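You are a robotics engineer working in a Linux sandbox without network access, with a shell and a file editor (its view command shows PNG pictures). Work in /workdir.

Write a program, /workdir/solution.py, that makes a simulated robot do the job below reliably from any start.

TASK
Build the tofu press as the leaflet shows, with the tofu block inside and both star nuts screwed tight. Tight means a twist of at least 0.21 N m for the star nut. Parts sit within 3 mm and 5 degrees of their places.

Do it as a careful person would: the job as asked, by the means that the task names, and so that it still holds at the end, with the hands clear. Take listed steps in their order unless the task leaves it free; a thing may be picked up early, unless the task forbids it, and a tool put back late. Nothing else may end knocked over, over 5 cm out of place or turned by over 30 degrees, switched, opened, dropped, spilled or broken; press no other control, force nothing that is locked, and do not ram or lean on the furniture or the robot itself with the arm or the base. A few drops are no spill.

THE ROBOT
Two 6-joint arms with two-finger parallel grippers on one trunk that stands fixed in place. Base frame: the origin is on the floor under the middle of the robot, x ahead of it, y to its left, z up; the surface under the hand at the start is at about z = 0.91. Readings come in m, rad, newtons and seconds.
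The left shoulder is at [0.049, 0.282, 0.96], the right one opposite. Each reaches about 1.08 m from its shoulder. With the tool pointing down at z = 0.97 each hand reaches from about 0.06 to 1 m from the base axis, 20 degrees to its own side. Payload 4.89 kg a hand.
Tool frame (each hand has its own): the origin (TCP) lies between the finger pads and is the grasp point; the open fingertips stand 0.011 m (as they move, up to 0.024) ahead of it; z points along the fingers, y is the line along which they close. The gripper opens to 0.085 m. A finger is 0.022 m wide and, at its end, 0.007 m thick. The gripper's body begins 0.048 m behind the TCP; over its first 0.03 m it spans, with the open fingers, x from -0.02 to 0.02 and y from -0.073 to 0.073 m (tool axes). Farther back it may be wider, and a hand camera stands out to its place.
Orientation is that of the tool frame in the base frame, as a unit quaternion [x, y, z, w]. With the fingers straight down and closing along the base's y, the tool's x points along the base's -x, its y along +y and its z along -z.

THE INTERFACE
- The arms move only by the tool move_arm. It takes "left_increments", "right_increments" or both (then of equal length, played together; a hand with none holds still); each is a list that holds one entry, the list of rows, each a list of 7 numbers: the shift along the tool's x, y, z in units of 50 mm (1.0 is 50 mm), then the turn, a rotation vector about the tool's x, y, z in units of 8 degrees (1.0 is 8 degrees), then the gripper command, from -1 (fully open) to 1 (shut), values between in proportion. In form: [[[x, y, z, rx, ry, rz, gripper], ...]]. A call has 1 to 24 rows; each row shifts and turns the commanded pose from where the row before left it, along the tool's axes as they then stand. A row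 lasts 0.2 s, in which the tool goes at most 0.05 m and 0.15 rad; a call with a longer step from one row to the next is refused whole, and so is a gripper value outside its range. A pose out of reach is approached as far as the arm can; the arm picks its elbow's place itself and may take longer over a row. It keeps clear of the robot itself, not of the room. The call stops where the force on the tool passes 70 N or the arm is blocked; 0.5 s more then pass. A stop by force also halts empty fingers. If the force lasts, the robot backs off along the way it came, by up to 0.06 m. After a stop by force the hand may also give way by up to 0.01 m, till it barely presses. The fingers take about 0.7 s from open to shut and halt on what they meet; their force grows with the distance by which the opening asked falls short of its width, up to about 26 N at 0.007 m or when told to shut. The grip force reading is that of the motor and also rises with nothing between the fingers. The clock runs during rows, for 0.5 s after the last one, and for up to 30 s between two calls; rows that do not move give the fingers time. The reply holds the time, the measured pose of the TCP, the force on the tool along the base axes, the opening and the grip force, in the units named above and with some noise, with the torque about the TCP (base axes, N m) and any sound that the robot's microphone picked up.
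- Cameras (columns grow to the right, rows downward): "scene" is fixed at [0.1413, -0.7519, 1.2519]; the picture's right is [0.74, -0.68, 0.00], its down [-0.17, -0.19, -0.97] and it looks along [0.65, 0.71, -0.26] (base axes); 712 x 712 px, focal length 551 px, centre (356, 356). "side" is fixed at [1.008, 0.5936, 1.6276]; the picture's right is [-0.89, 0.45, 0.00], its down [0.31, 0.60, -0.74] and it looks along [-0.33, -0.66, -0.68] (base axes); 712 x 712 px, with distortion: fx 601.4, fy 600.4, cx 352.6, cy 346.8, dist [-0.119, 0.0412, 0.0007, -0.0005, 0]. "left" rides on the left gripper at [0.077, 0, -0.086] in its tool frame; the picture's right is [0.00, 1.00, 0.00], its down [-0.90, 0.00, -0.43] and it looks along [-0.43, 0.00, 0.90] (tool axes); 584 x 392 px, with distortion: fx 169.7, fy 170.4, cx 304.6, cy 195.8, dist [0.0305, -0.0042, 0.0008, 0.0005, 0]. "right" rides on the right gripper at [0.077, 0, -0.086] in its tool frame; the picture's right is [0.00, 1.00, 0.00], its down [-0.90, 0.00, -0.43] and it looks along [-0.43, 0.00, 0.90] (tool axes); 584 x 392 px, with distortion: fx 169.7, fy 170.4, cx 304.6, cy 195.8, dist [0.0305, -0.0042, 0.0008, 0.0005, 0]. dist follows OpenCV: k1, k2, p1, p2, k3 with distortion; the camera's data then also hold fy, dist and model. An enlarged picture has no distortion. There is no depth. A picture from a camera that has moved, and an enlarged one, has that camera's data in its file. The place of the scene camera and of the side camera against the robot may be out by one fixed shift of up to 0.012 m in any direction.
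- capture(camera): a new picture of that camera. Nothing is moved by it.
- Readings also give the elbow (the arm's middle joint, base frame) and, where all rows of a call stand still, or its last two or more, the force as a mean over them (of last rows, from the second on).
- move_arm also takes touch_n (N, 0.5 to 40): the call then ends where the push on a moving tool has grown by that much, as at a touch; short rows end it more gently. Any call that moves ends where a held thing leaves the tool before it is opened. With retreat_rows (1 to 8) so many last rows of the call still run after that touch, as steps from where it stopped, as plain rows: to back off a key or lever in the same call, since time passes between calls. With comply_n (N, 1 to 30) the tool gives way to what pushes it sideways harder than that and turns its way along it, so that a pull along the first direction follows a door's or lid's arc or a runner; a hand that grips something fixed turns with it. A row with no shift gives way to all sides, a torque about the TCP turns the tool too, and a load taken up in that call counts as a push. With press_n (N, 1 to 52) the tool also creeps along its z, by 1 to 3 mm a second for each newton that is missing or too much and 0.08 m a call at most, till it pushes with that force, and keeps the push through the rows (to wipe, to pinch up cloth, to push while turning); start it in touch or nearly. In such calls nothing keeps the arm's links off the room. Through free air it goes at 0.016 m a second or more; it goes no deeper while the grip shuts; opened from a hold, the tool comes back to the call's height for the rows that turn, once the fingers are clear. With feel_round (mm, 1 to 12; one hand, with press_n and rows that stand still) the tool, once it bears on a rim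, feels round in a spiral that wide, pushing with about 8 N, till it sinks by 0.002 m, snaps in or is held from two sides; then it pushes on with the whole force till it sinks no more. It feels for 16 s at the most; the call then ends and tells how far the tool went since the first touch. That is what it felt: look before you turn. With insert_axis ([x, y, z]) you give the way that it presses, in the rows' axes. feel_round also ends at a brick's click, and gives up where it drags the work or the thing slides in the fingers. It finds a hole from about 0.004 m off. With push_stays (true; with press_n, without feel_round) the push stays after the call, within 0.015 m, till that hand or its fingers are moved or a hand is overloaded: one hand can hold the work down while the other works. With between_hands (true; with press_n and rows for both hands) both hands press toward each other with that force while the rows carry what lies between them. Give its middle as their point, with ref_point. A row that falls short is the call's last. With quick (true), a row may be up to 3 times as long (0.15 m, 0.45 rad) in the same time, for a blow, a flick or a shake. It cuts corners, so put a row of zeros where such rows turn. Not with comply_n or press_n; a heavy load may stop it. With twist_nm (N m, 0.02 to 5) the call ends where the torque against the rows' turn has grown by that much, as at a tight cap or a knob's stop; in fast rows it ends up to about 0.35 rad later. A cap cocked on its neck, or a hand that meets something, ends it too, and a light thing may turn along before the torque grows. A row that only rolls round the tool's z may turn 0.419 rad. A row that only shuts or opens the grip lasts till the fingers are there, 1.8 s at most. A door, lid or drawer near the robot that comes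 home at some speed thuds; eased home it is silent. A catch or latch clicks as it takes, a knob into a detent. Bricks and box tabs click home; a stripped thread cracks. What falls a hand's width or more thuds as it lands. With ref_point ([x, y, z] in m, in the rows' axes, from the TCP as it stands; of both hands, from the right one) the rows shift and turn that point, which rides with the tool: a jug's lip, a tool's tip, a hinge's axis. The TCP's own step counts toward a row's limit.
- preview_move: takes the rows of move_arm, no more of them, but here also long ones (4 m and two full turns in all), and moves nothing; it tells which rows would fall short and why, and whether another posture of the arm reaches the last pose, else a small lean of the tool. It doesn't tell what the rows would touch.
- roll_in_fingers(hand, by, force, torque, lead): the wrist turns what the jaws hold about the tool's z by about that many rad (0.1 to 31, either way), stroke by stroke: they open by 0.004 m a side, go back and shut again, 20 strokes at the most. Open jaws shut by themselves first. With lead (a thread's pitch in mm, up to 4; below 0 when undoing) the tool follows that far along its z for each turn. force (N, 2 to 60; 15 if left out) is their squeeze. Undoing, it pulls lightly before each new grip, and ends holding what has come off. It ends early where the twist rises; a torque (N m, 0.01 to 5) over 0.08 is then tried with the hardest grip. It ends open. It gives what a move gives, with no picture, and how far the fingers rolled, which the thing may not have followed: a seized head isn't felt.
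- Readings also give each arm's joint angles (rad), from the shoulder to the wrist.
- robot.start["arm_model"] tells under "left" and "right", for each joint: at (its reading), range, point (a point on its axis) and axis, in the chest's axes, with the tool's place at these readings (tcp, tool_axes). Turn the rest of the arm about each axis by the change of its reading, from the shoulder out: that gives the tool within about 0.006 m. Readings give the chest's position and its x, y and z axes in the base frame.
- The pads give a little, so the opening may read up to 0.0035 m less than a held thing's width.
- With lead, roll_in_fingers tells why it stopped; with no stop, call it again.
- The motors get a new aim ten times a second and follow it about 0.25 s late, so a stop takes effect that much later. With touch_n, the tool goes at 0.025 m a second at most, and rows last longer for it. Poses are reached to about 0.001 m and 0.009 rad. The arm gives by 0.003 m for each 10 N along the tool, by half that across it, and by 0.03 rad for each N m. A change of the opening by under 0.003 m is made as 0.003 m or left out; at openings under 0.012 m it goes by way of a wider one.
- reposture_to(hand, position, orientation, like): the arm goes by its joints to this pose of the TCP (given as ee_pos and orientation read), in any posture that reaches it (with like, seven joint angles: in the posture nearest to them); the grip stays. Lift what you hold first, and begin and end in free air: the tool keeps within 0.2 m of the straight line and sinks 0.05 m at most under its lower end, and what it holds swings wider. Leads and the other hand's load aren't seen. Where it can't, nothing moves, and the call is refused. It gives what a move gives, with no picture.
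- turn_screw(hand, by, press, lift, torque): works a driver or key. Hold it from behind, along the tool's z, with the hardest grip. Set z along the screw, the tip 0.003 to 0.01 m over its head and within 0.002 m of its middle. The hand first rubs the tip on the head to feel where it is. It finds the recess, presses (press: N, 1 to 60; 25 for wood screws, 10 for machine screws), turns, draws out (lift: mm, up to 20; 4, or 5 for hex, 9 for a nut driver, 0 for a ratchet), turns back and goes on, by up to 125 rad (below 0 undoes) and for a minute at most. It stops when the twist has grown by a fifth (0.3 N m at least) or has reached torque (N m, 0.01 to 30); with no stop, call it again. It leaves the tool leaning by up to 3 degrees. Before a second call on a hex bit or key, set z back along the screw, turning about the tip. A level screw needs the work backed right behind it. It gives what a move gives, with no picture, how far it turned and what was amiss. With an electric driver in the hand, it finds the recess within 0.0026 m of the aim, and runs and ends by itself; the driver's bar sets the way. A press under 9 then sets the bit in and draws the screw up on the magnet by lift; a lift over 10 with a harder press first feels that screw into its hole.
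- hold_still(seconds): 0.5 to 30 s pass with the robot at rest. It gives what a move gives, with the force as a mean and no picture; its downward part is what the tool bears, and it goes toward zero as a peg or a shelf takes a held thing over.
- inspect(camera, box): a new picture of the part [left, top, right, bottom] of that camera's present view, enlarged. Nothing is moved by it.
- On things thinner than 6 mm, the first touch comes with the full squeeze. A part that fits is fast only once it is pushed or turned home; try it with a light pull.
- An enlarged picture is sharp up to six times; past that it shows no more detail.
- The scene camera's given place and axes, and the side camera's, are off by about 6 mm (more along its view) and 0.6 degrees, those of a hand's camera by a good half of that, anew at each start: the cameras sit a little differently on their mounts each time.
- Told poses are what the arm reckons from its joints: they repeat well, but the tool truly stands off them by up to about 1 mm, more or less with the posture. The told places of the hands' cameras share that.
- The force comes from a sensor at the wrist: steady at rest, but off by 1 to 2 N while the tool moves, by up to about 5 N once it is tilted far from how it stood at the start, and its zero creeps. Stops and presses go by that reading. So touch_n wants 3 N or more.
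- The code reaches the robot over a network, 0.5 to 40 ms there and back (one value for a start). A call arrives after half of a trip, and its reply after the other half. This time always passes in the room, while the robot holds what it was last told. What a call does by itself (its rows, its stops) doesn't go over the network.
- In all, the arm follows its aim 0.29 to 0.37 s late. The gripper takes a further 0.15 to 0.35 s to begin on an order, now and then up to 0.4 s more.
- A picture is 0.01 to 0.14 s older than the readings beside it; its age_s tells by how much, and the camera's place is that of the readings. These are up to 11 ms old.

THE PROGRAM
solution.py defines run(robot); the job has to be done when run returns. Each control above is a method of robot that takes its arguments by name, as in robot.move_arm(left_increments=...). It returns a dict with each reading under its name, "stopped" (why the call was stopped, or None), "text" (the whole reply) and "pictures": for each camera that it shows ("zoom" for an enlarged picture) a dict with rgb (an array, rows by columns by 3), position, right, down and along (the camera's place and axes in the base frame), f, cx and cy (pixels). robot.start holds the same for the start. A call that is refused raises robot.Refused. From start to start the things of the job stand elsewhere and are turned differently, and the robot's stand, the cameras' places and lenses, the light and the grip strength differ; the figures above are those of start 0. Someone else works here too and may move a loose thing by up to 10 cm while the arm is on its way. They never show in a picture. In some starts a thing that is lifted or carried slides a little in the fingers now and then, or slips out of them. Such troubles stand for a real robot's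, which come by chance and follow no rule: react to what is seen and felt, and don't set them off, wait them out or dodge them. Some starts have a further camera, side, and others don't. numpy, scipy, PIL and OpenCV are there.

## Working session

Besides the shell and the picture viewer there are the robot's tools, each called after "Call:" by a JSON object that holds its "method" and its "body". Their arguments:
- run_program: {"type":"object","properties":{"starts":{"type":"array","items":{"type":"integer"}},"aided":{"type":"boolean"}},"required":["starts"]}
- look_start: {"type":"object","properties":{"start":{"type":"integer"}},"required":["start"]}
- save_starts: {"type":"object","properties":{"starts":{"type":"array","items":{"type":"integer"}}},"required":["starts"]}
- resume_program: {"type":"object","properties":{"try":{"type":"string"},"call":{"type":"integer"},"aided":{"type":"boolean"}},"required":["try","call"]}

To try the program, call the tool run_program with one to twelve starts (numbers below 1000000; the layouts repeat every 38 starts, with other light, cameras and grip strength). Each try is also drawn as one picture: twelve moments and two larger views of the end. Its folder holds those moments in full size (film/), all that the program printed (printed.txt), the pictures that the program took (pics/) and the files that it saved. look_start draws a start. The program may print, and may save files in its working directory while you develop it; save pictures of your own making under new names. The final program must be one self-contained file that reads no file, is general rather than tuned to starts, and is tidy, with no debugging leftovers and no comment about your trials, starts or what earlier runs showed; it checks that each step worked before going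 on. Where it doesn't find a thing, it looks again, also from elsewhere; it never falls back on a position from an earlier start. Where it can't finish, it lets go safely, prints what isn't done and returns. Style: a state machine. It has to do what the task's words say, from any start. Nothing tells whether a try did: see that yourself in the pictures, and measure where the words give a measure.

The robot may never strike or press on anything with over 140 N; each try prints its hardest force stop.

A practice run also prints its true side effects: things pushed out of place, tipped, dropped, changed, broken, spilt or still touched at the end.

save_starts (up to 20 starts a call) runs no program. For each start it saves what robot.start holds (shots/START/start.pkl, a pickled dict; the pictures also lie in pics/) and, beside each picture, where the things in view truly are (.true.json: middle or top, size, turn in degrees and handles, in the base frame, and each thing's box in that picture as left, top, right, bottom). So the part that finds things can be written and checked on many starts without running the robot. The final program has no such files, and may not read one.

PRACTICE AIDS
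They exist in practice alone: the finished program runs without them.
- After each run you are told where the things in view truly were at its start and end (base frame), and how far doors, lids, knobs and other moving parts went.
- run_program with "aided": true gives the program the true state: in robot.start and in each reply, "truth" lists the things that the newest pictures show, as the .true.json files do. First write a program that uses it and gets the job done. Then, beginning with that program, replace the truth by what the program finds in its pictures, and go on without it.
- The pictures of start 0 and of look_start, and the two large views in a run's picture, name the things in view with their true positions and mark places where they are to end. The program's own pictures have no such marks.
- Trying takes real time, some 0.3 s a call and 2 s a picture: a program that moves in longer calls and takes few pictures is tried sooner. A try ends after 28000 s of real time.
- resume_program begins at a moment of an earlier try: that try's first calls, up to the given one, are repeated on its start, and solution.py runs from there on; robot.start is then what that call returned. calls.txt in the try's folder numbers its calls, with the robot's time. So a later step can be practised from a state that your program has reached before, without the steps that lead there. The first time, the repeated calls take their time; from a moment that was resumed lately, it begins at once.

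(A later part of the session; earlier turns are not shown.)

```bash
cd /workdir && sed -n 1635,2191p solution.py
```

```text
# ---------------------------------------------------------------------------
# The job, as a state machine
# ---------------------------------------------------------------------------

State = enum.Enum("State", "SURVEY PLAN PULL FETCH CARRY INSERT ENGAGE SCREW TIGHTEN CHECK "
                           "RECOVER FIND DRAG RESCUE HAND_OVER SET_DOWN GIVE_UP FINISH DONE")

LOOKOUTS = [(0.8, 0.1), (0.43, -0.17), (0.6, 0.0), (0.9, 0.25), (0.4, 0.1), (0.7, -0.25), (0.65, 0.3), (0.35, -0.3)]
ASIDES = [(0.03, 0.0), (-0.1, -0.1), (-0.08, 0.12)]
TRIES, STATES_A_STEP = 9, 25
SNUG, TIGHT = 0.13, 0.42
TOFU_SQUEEZE = 5.5 * MM
SURE, LIKELY, STRAY = 0.6, 0.5, 0.14

NEAR = np.array([3 * MM, 3 * MM, 1 * MM, 0.1 * DEG, 0.1 * DEG, 2 * DEG])
GRIPPED = np.array([1.5 * MM, 1 * MM, 1.5 * MM, 0.3 * DEG, 0.4 * DEG, 0.4 * DEG])
SLID = np.array([8 * MM, 1 * MM, 8 * MM, 0.3 * DEG, 6 * DEG, 0.4 * DEG])
SEATED = np.array([1 * MM, 1 * MM, 1 * MM, 0.5 * DEG, 0.5 * DEG, 1 * DEG])
PROBES = [(0, 0), (0, 0), (1, 0), (-1, 0), (0, 1), (0, -1)]


def foot(kind):
    """The two ends of a part's underside."""
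    return np.array([[-0.5, 0, 0], [0.5, 0, 0]]) * kind.size


def refit(views, shape, starts, boxes, near, far, margin, pivot=np.eye(4)):
    """Fit a shape as it is expected to stand, unless the views speak for a larger move by the margin."""
    small = best_of(fit(views, shape, T, boxes, MM, near, pivot, UPRIGHT) for T in starts)
    large = fit(views, shape, small.pose, boxes, 10 * MM, far, pivot, UPRIGHT)
    return large if large.support > small.support + margin else small


class Job:
    def __init__(self, robot):
        self.arms = [Arm(robot, "right"), Arm(robot, "left")]
        self.cameras = {arm: HandCamera(arm) for arm in self.arms}
        self.watcher = FixedCamera(robot)
        self.scene = Scene()
        self.planner = Planner(self.scene, self.arms)
        self.parked, self.built = set(), []
        self.tries = self.visits = self.balks = 0
        self.squash = TOFU_SQUEEZE
        self.part = self.sought = self.hold = self.seized = None
        self.plan = self.pull = self.rescue = self.drag = None

    arm = property(lambda self: self.arms[0])
    camera = property(lambda self: self.cameras[self.arm])
    base = property(lambda self: self.scene.first(BASE))
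    step = property(lambda self: len(self.built))
    kind = property(lambda self: LEAFLET[self.step])

    def run(self, state):
        while state is not State.DONE:
            self.visits += 1
            if self.tries > TRIES or self.visits > STATES_A_STEP * (self.step + 4):
                state = State.GIVE_UP
            try:
                state = getattr(self, "on_" + state.name.lower())()
            except (Trouble, self.arm.robot.Refused) as trouble:
                print(f"{state.name.lower()}: {trouble}")
                self.tries, self.sought = self.tries + 1, getattr(trouble, "thing", None) or self.part
                state = State.DONE if state in (State.GIVE_UP, State.FINISH) else State.RECOVER

    # -- Arms and cameras ---------------------------------------------------

    def park(self, arm):
        if arm not in self.parked:
            spot = arm.shoulder + [0.42, math.copysign(0.26, arm.shoulder[1]), 0.32]
            arm.travel(shift(*spot) @ downward(math.pi), TRANSIT)
            self.parked.add(arm)

    def use(self, arm):
        """Work with this arm from now on; the other one stands aside."""
        self.arms.sort(key=lambda other: other is not arm)
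        self.park(self.arms[1])
        self.parked.discard(arm)
        if self.base not in (None, self.sought) and not self.camera.calibrated:
            self.calibrate()

    def overlook(self, spot, aside=(0, 0), distance=0.42):
        """A view of the counter round a spot, from high over a place beside it; None if no arm gets there."""
        target = np.array([spot[0], spot[1], COUNTER])
        arms = [arm for arm in self.arms if not self.scene.riders(arm)]
        options = [(arm, self.cameras[arm].vantage(target + [*aside, 0], distance, math.pi)) for arm in arms]
        options = [(arm, T) for arm, T in options if T is not None]
        if not options:
            return None
        arm, T = min(options, key=lambda option: lean(option[1]) + 0.25 * self.arms.index(option[0]))
        self.use(arm)
        arm.opening = arm.widest = OPENING
        arm.travel(T, TRANSIT)
        return self.camera.look(target + np.c_[circle(0.62 * distance), np.zeros(24)])

    def calibrate(self):
        """Look at the base with the wrist turned three ways, to learn how the camera sits."""
        base, views = self.base, []
        target = apply(base.pose, [0, 0, DECK * MM])
        outward = math.atan2(*(target - self.arm.shoulder)[1::-1])
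        for turned, aside in ((180, 0), (70, 0.05), (290, -0.05)):
            T = self.camera.vantage(target + base.pose[:3, 0] * aside, 0.27, outward + turned * DEG)
            if T is not None:
                self.arm.opening = OPENING
                self.arm.travel(T, TRANSIT)
                views.append(self.camera.look(base.points, 15))
        T = self.camera.calibrate(views, self.scene.shape(base), base.pose, self.scene.boxes(base))
        if not self.camera.calibrated:
            raise Trouble("the views of the base do not agree", base)
        base.put(T, None)

    def locate(self, view, part, reach):
        """Refresh a resting part's pose from a view. Tells how far it moved."""
        if part.views:
            result = refine(part.views + [view], part.kind, part.pose, self.scene.boxes(part))
            proven = self.scene.measure(view, part, result.pose, MM, SEATED)
        else:
            proven = result = self.scene.measure(view, part, part.pose, reach)
        if proven.firm < (0.5 if part.carrier else 0.75) * part.kind.proof or proven.seen < 0.15:
            raise Trouble(f"the {part.kind.name} is not where it was", part)
        moved = part.kind.apart(result.pose, part.pose)
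        part.put(result.pose, part.carrier, part.views)
        return moved

    # -- Taking and letting go ----------------------------------------------

    def approach(self, part, hold):
        """Bring the open fingers over a part, and follow it to where the camera shows it."""
        arm = self.arm
        arm.opening = arm.widest = hold.opening
        things = [part.carrier, part] if part.carrier else [part]
        for _ in range(3):
            arm.travel(arm.within_reach(part.pose @ backed(part.kind, hold, STAND_OFF), 6 * MM), TRANSIT)
            view = self.camera.look(np.vstack([thing.points for thing in things]), 20)
            if sum(self.locate(view, thing, reach) for thing, reach in zip(things, (12 * MM, 3 * MM))) < 6 * MM:
                return
        raise Trouble(f"the {part.kind.name} does not keep still", part)

    def seize(self, part, hold):
        """Go in round a part and shut the fingers on it."""
        arm = self.arm
        ready = part.pose @ backed(part.kind, hold, 8 * MM)
        arm.move(ready, speed=CARRY)
        if hold.opening < hold.width + RELEASE_BY:
            arm.settle(ready, np.array([[0, 0, fingertip(hold.width)]]), 0.5 * MM)
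        if arm.feel(part.pose @ hold.tool, SLOW):
            self.balks += 1
            raise Trouble(f"the fingers met something on the way to the {part.kind.name}", part)
        self.seized = arm.aim
        if part.kind is TOFU:
            self.squeeze(part, hold)
        else:
            arm.grip(0)
            if abs(arm.gap - hold.width) > 3.5 * MM:
                raise Trouble(f"the fingers missed the {part.kind.name}", part)

    def squeeze(self, tofu, hold):
        """Measure the tofu, bring the pads up to it, and shut them by just as much as holds it."""
        view, boxes = self.camera.look(tofu.points, 10), self.scene.boxes(tofu)
        across = max(np.arange(46, 54.5, 0.5),
                     key=lambda width: fit([view], tofu_shape(width), tofu.pose, boxes, 2 * MM).support)
        width = hold.width + (across - TOFU.grip.width) * MM
        self.arm.grip(width + 0.8 * MM)
        self.arm.grip(width - self.squash)
        if self.arm.reading["stopped"]:
            raise Trouble("the tofu gave way in the fingers")

    def take(self, hold):
        self.use(hold.arm)
        self.approach(self.part, hold)
        self.seize(self.part, hold)
        self.hold = hold

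    def lift_off(self):
        """Lift the seized part free. Soft tofu shows only in a picture whether it has come along."""
        part, rest = self.part, self.part.pose
        part.put(rest, self.arm)
        self.arm.lift(12 * MM, SLOW)
        if part.kind is TOFU and self.reckon([self.camera.look(part.points, 10)]) > 3 * MM:
            part.put(rest, None)
            self.squash = min(self.squash + 0.3 * MM, TOFU_SQUEEZE + 0.6 * MM)
            raise Trouble("the tofu slides in the fingers")
        self.arm.lift(first_lift(part.kind) - 12 * MM, CARRY)

    def reckon(self, views):
        """Refresh the way that the part sits in the fingers. Tells how far it has slid in them."""
        part, tool, boxes = self.part, self.hold.tool, self.scene.boxes(self.part)
        local = twist(untwist(part.local @ tool) * [1, 0, 1, 0, 1, 0]) @ inv(tool)
        starts = [self.arm.pose @ shift(0, y * MM) @ local for y in (0, -0.8, 0.8)]
        shape = tofu_shape(self.arm.gap / MM - 0.7) if part.kind is TOFU else part.kind.shape
        held = refit(views, shape, starts, boxes, GRIPPED, SLID, 0.06 / len(views), tool)
        if held.support < LIKELY:
            starts = self.arm.swings(shift(z=-8 * MM) @ starts[0])[::2]
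            slipped = best_of(fit(views, shape, T, boxes, 10 * MM, SLID, tool, UPRIGHT) for T in starts)
            held = slipped if slipped.support > held.support + 0.1 else held
        slide = norm((held.pose @ tool - self.arm.pose)[:3, 3])
        if held.support < 0.47 or slide > 22 * MM:
            raise Trouble(f"the {part.kind.name} is not seen in the fingers")
        part.put(held.pose, self.arm)
        return slide

    def still_held(self):
        if self.part.kind is not TOFU:
            return self.arm.gap > self.hold.width - 4 * MM
        try:
            return self.reckon([self.camera.look(self.part.points, 10)]) < 15 * MM
        except Trouble:
            return False

    def let_go(self, opening, lift):
        self.arm.grip(opening)
        self.arm.lift(lift, 2 * SLOW)

    def put_down(self):
        """Set the held part down at its home or, failing that, where it was seized."""
        part, arm, force = self.part, self.arm, min(self.part.kind.push, TOUCH)
        home = self.planner.setting(part, self.hold._replace(tool=inv(part.local)))[1]
        over = shift(z=first_lift(part.kind)) @ (self.seized if home is None else home)
        arm.travel(arm.within_reach(over, 3 * MM), TRANSIT, CARRY)
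        goal = shift(z=COUNTER - part.points[:, 2].min()) @ arm.aim if home is None else home
        arm.feel(shift(z=5 * MM) @ goal, SLOW, force)
        arm.feel(shift(z=-MM) @ goal, CREEP, force)
        part.put(part.pose, None)
        self.let_go(self.hold.opening, 40 * MM)

    # -- Placing ------------------------------------------------------------

    def free_seats(self):
        """The seats that are left for this kind of part, the farthest first."""
        filled = [part.local for part in self.built if part.kind is self.kind]
        seats = [seat for seat in self.kind.seats if all(norm((T - seat)[:2, 3]) > 20 * MM for T in filled)]
        return sorted(seats, key=lambda seat: -norm((self.base.pose @ seat)[:2, 3]))

    def on_stud(self):
        """The seats over which the part stands upright, if it is a nut."""
        local = inv(self.base.pose) @ self.part.pose
        return [seat for seat in self.free_seats()
                if self.kind is NUT and local[2, 2] > 0.98 and norm((local - seat)[:3, 3] * [3, 3, 1]) < 12 * MM]

    def watch(self, reach):
        """Look at the press and the part from the hand and from the side, and refresh the press's pose."""
        part, base, scene = self.part, self.base, self.scene
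        points = np.vstack([base.points, part.points])
        views = [self.camera.look(points), self.watcher.look(points, self.arm.boxes + self.arms[1].boxes)]
        base.put(on_counter(base.pose), None)
        shape = loaded(BASE, [(other.kind, other.local) for other in self.built])
        boxes = part.kind.shape.boxes_at(part.pose) + [box for other in scene.others(base)
                                                       for box in other.kind.shape.boxes_at(other.pose)]
        press = fit(views[:1], shape, base.pose, boxes, reach, NEAR)
        if press.firm < 0.38:
            raise Trouble("the press is not where it was", base)
        base.put(press.pose, None)
        return views if self.watcher.align(views[1], shape, base.pose, boxes) else views[:1]

    def seated(self, part, views, proof):
        """Whether the views show a part where it has been built in."""
        result = refit(views, part.kind.shape, [part.pose], self.scene.boxes(part), SEATED, LOOSE, 0.07)
        return result.support > proof and part.kind.sits(result.pose, part.pose)

    def tool_for(self, height, offset=(0, 0)):
        """The tool's pose that holds the part over its seat, its underside at this height on the base."""
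        seat = self.plan.seat
        return self.base.pose @ shift(z=height - seat[2, 3]) @ seat @ shift(*offset) @ inv(self.part.local)

    def heights(self):
        """How high on the base the two ends of the part's underside are."""
        return apply(inv(self.base.pose) @ self.part.pose, foot(self.kind))[:, 2]

    def line_up(self, offset=(0, 0)):
        """Hover just over the entry, as exactly as the pictures and the arm allow."""
        arm, kind = self.arm, self.kind
        for _ in range(3):
            if self.heights().min() > kind.entry + 5 * HOVER:
                arm.move(self.tool_for(kind.entry + 4 * HOVER), speed=CARRY)
            if arm.feel(self.tool_for(kind.entry + HOVER, offset), SLOW):
                arm.lift(3 * HOVER, SLOW)
            self.reckon(self.watch(3 * MM))
            error = untwist(inv(arm.pose) @ self.tool_for(kind.entry + HOVER, offset))
            if norm(error[:3]) < 2.5 * MM and norm(error[3:]) < 1 * DEG:
                break
        arm.settle(self.tool_for(kind.entry + HOVER, offset), apply(self.part.local, foot(kind)), kind.play)

    def tick_off(self):
        self.built.append(self.part)
        self.tries = self.balks = self.planner.whim = 0
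        return State.PLAN

    # -- States of the build ------------------------------------------------

    def on_survey(self):
        aside = ASIDES[self.tries % 3] if self.tries else (0, 0)
        for kinds, extras in (([BASE], []), (ON_COUNTER, [SCALE])):
            for spot in LOOKOUTS:
                view = self.scene.missing(kinds) and self.overlook(spot, aside)
                if view:
                    self.scene.scan(view, self.scene.missing(kinds + extras))
            if self.scene.missing(kinds):
                raise Trouble("not found: " + ", ".join(kind.name for kind in self.scene.missing(kinds)))
        self.planner.note_kit()
        return State.PLAN

    def on_plan(self):
        """Choose the next part, a fallen one first, and the way to get it to its seat."""
        if self.step == len(LEAFLET):
            return State.FINISH
        parts = [part for part in self.scene.parts if part.kind is self.kind and part not in self.built]
        for self.part in sorted(parts, key=lambda part: (not part.views, -norm(part.pose[:2, 3]))):
            seats = self.on_stud() or self.free_seats()[:1 if self.kind is NUT else 2]
            self.plan, self.pull, self.rescue = self.planner.plan(self.part, seats, self.arms), None, None
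            if not self.plan or self.plan.cost > 12:
                self.pull = self.planner.pull(self.part, seats, self.arms)
                if self.part.views or not (self.plan or self.pull or self.part.at_home):
                    self.rescue = self.planner.rescue(self.part, seats, self.arms)
            options = [(self.plan, State.FETCH), (self.pull, State.PULL), (self.rescue, State.RESCUE)]
            options = sorted((option.cost, state.value) for option, state in options if option)
            if not self.part.carrier and (not options or self.balks > 1) and (len(parts) == 1 or self.tries < 5):
                self.drag = self.planner.drag(self.part, self.arms)
                if self.drag:
                    return State.DRAG
            if options:
                return State(options[0][1])
        raise Trouble(f"no way to take the {self.kind.name}")

    def on_pull(self):
        """Slide the rack or the base. A filled press goes briskly and borne down: judder would shift the tofu."""
        pull, hold, shares = self.pull, self.pull.hold, np.linspace(0, 1, 17)
        self.use(hold.arm)
        self.approach(pull.handle, hold)
        self.seize(pull.handle, hold)
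        if pull.handle.kind is BAR:
            self.arm.move(shift(z=-3 * MM) @ self.arm.aim, speed=CREEP)
            shares = np.linspace(0, 1 + 2 * MM / norm(pull.step), 6)
        start = self.arm.aim
        self.arm.play([slid(pull, share) @ start for share in shares[1:]], touch_n=16)
        pull.thing.put(on_counter(self.arm.pose @ inv(start) @ pull.thing.pose), None)
        self.let_go(hold.width + RELEASE_BY, 50 * MM)
        self.locate(self.camera.look(pull.thing.points, 15), pull.thing, 8 * MM)
        return State.PLAN

    def on_fetch(self):
        self.take(self.plan)
        if self.on_stud():
            return State.SCREW
        self.lift_off()
        return State.CARRY

    def on_carry(self):
        """Bring the part over its seat. Till a short board locks the long ones, a mishap may have tipped them."""
        self.use(self.plan.arm)
        goal = self.arm.within_reach(self.tool_for(HEADROOM - COUNTER))
        self.arm.travel(goal, goal[2, 3], CARRY)
        views = self.watch(10 * MM)
        self.reckon(views)
        for board in self.built if self.tries and self.step <= LEAFLET.index(SHORT) else []:
            if not self.seated(board, views, 0.52):
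                print(f"carry: a {board.kind.name} has to be set in again")
                self.built.remove(board)
                board.put(board.pose, None)
                self.plan = None
                return State.SET_DOWN
        return State.ENGAGE if self.kind is NUT else State.INSERT

    def on_insert(self):
        """Lower the part by touch. If it tips because one end has caught, try again toward the other end."""
        arm, kind, part = self.arm, self.kind, self.part
        lowest, along = lowest_carry(kind), 0.0
        for probe in PROBES:
            self.line_up(np.multiply(probe, 0.9 * MM) + [along, 0])
            arm.feel(shift(z=lowest - self.heights().mean()) @ arm.aim, CREEP, kind.push)
            self.reckon(self.watch(2 * MM))
            rear, front = self.heights()
            if max(rear, front) < lowest + 3 * MM:
                part.put(self.base.pose @ self.plan.seat, self.base)
                self.let_go(self.plan.width + RELEASE_BY, 30 * MM)
                return State.CHECK
            if abs(rear - front) > 2 * MM:
                along += math.copysign(1.2 * MM, rear - front)
            arm.lift(kind.entry + 2 * HOVER - min(rear, front), SLOW)
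        raise Trouble(f"the {kind.name} does not go in")

    def on_engage(self):
        self.line_up()
        self.arm.play([self.arm.aim] * 8, press_n=6)
        if abs(self.heights().mean() - STUD_TOP * MM) > 2.5 * MM:
            raise Trouble("the nut does not sit on its stud")
        return State.SCREW

    def on_screw(self):
        self.part.put(self.base.pose @ self.plan.seat, self.base)
        for _ in range(3):
            if self.arm.call("roll_in_fingers", by=31, lead=1.25, torque=SNUG):
                return State.TIGHTEN
        raise Trouble("the nut turns without coming down")

    def on_tighten(self):
        """Bear down on the nut, so that the press can't turn on the counter, and twist."""
        arm = self.arm
        arm.grip(0)
        rest = arm.read("wrist_torque")[2]
        arm.move(shift(z=-6 * MM) @ arm.aim, speed=CREEP)
        for _ in range(30):
            arm.play([arm.aim @ turn(z=3 * DEG)])
            if arm.read("wrist_torque")[2] - rest > TIGHT:
                self.let_go(arm.gap + 14 * MM, 40 * MM)
                return State.CHECK
        raise Trouble("the nut does not get tight")

    def on_check(self):
        part, views = self.part, self.watch(5 * MM)
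        if part.kind is NUT:
            turned = (part.pose @ turn(z=angle * DEG) for angle in (-20, 0, 20))
            part.put(best_of(fit(views, NUT.shape, T, self.scene.boxes(part), 3 * MM) for T in turned).pose, self.base)
        if not self.seated(part, views, 0.47):
            raise Trouble(f"the {part.kind.name} does not sit in its place")
        return self.tick_off()

    def on_finish(self):
        self.park(self.arm)
        print("The press is built.")
        return State.DONE

    # -- States that mend a trouble -----------------------------------------

    def on_recover(self):
        """Get the hands clear. A part that is still held is tried again or put back; anything else is sought."""
        if self.part is None:
            self.scene.parts = [part for part in self.scene.parts if part is not self.sought]
            return State.SURVEY
        part, self.planner.whim, self.watcher.aligned = self.part, self.tries - 1, False
        self.arms.sort(key=lambda arm: (arm is not part.carrier, arm in self.parked))
        doubted = part.carrier is self.base and self.sought is not self.base
        if doubted or part.carrier is self.arm and not self.still_held():
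            part.put(part.pose, None)
        for arm in reversed(self.arms):
            if arm is not part.carrier and arm not in self.parked:
                arm.release(RELEASE_BY)
                arm.back(45 * MM)
        self.use(self.arm)
        if part.carrier is not self.arm:
            return State.FIND
        self.arm.lift(HEADROOM - part.points[:, 2].min(), 2 * SLOW)
        return self.resume() if self.sought is part else State.FIND

    def resume(self):
        if self.part.carrier not in self.arms:
            return State.CHECK if self.part.carrier is self.base else State.PLAN
        return State.CARRY if self.hold is self.plan and self.tries % 3 else State.SET_DOWN

    def on_find(self):
        """Look for the sought thing round its last place, then at its home, then all over the counter."""
        thing, sightings = self.sought, []
        kinds = [kind for kind in ON_COUNTER if kind is not thing.kind or not kind.seats]
        last = thing.pose[:2, 3]
        for spot in [last, thing.home[:2, 3]] + sorted(LOOKOUTS, key=lambda spot: norm(spot - last)):
            views = []
            for view in filter(None, (self.overlook(spot, aside, 0.36) for aside in ASIDES)):
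                views.append(view)
                if thing in self.scene.scan(view, kinds + self.scene.missing([SCALE])):
                    self.sought = None
                    return self.resume()
            if thing.kind.seats and len(views) > 1:
                known = [(other.kind.shape, other.pose) for other in self.scene.others(thing)]
                hints = [thing.home] + [self.base.pose @ seat for seat in self.free_seats() if thing is self.part]
                T, worth = Search(views, thing.kind, known).best(spot, hints)
                if worth > LIKELY and outside(self.planner.kit, [T[:3, 3]]) < STRAY:
                    sightings.append((worth, T, views))
                    if worth > SURE:
                        return self.found(thing, *sightings[-1])
        self.tries += 3
        if not sightings:
            raise Trouble(f"the {thing.kind.name} was not found", thing)
        return self.found(thing, *max(sightings, key=lambda sighting: sighting[0]))

    def found(self, part, worth, T, views):
        """Note how a part was found: in a seat, at its home, upright on the counter or anyhow."""
        for seat in self.free_seats() if part is self.part and part.kind is not NUT and worth > SURE else []:
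            place = self.base.pose @ seat
            seated = fit(views, part.kind.shape, place, self.scene.boxes(part), MM, SEATED)
            if part.kind.sits(T, place) or part.kind.apart(T, place) < 6 * MM and seated.support > worth - 0.03:
                part.put(place, self.base)
                return self.tick_off()
        if part.kind.sits(T, part.home):
            part.put(part.home, part.origin[0])
        elif part.kind.sits(T, on_counter(T)):
            part.put(on_counter(T), None)
        else:
            part.put(T, None, views)
        return State.PLAN

    def on_drag(self):
        """Press on the part with the shut fingers and slide it to where they can get round it."""
        drag = self.drag
        self.use(drag.arm)
        arm = self.arm
        arm.opening = 0.0
        arm.travel(arm.within_reach(drag.tool @ shift(z=-STAND_OFF), 3 * MM), TRANSIT)
        arm.feel(drag.tool @ shift(z=5 * MM), SLOW, min(self.kind.push, TOUCH))
        arm.play([arm.aim] * 4 + arm.path(arm.aim, shift(*drag.step) @ arm.aim, SLOW), press_n=min(self.kind.push, 6))
        arm.back(STAND_OFF)
        self.part.put(shift(*drag.step) @ self.part.pose, None)
        self.sought, self.balks, self.planner.whim = self.part, 0, self.tries
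        self.tries += 1
        return State.FIND

    def on_rescue(self):
        if self.rescue.second and not self.cameras[self.rescue.second.arm].calibrated:
            self.use(self.rescue.second.arm)
        self.take(self.rescue.first)
        self.lift_off()
        return State.HAND_OVER if self.rescue.second else State.SET_DOWN

    def on_hand_over(self):
        part, (giver, taker), hold = self.part, self.arms, self.rescue.second
        giver.travel(self.rescue.meeting @ self.hold.tool, TRANSIT + 20 * MM, CARRY)
        self.parked.discard(taker)
        taker.opening = taker.widest = hold.opening
        ready = part.pose @ backed(part.kind, hold, STAND_OFF)
        apart = unit((giver.pose - ready)[:3, 2] * [1, 1, 0]) * 0.1
        taker.move(shift(*apart) @ ready, ready)
        views = [self.cameras[arm].look(part.points, 15) for arm in self.arms]
        boxes = giver.boxes + taker.boxes
        seen = best_of(refine(views, part.kind, T, boxes, TUMBLED / 2) for T in giver.swings(part.pose))
        if seen.support < 0.45:
            raise Trouble(f"the {part.kind.name} is not seen in the fingers")
        part.put(seen.pose, giver)
        self.arms.reverse()
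        self.seize(part, hold)
        part.put(taker.pose @ inv(hold.tool), taker)
        self.hold = self.plan = hold
        giver.release(OPEN_BY)
        giver.back(45 * MM)
        giver.move(shift(*-apart) @ giver.aim)
        self.park(giver)
        return State.CARRY if isinstance(hold, Plan) else State.SET_DOWN

    def on_set_down(self):
        self.use(self.part.carrier)
        self.put_down()
        self.sought = self.part
        return State.FIND

    def on_give_up(self):
        print("Not done: " + ", ".join(kind.name for kind in LEAFLET[self.step:]))
        for arm in self.arms[:]:
            if self.scene.riders(arm):
                self.arms.sort(key=lambda other: other is not arm)
                self.put_down()
            elif arm not in self.parked:
                arm.release(RELEASE_BY)
                arm.back(45 * MM)
            self.park(arm)
        return State.DONE


def run(robot):
    Job(robot).run(State.SURVEY)
```

```bash
cd /workdir && grep -n "def pull" -A42 solution.py | cut -c1-130; grep -n "^PULL\|^SLIDE\|^LEEWAY\|^ROAM" solution.py
```

```text
1471:    def pull(self, part, seats, arms):
1472-        """The least slide of the rack or the base that gives a plan for the part, or None."""
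1473-        pulls = []
1474-        for thing in [self.scene.first(BASE)] + ([part.carrier] if part.carrier else []):
1475-            toward = self.shoulders.mean(0) - thing.pose[:3, 3]
1476-            angles = (0, -12, 12, -24, 24) if thing.kind is RACK else (0,)
1477-            for swing, length, angle in itertools.product(range(-60, 61, 20), (15, 25, 35, 44), angles):
1478-                step = turn(z=swing * DEG)[:3, :3] @ unit(toward * [1, 1, 0]) * length * MM
1479-                pulls.append(Pull((length + abs(angle)) / 6, thing, None, None, step, angle * DEG))
1480-        best = Pull(math.inf, *[None] * 5)
1481-        for pull in cheapest(pulls):
1482-            if pull.cost >= best.cost:
1483-                break
1484-            if not self.can_slide(pull):
1485-                continue
1486-            plan = self.plan(part, seats, arms, pull.thing, slid(pull))
1487-            if plan and pull.cost + plan.cost < best.cost:
1488-                handle, hold = self.handle(pull, arms)
1489-                if handle:
1490-                    best = pull._replace(cost=pull.cost + plan.cost, handle=handle, hold=hold)
1491-        return best if best.thing else None
1492-
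1493-    def can_slide(self, pull):
1494-        """Whether a slide stays near the thing's first place, off the other parts and within the kit."""
1495-        thing = pull.thing
1496-        total = slid(pull) @ thing.pose
1497-        if norm((total - thing.home)[:2, 3]) > 45 * MM or abs(heading(inv(thing.home) @ total)) > 25 * DEG:
1498-            return False
1499-        outline = [(thing.pose, thing.kind.size / 2)]
1500-        points = self.scene.points(thing) * [1, 1, 0] + COUNTER * UP
1501-        least = min(clearance(points, outline), 3 * MM)
1502-        return (least > -4 * MM
1503-                and all(clearance(apply(inv(slid(pull, share)), points), outline) >= least for share in (0.3, 0.6, 1))
1504-                and outside(self.fore, apply(slid(pull), lattice(outline))) < 8 * MM)
1505-
1506-    def handle(self, pull, arms):
1507-        """The part by which a thing is best slid, and the hold on it."""
1508-        thing = pull.thing
1509-        handles = self.scene.riders(thing, BAR) or [thing] if thing.kind is BASE else self.scene.riders(thing)
1510-        best = (math.inf, None, None)
1511-        for handle in handles:
1512-            points = np.vstack([part.points for part in self.scene.parts if part is not handle])
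1513-            for hold in holds(handle.kind, arms):
```

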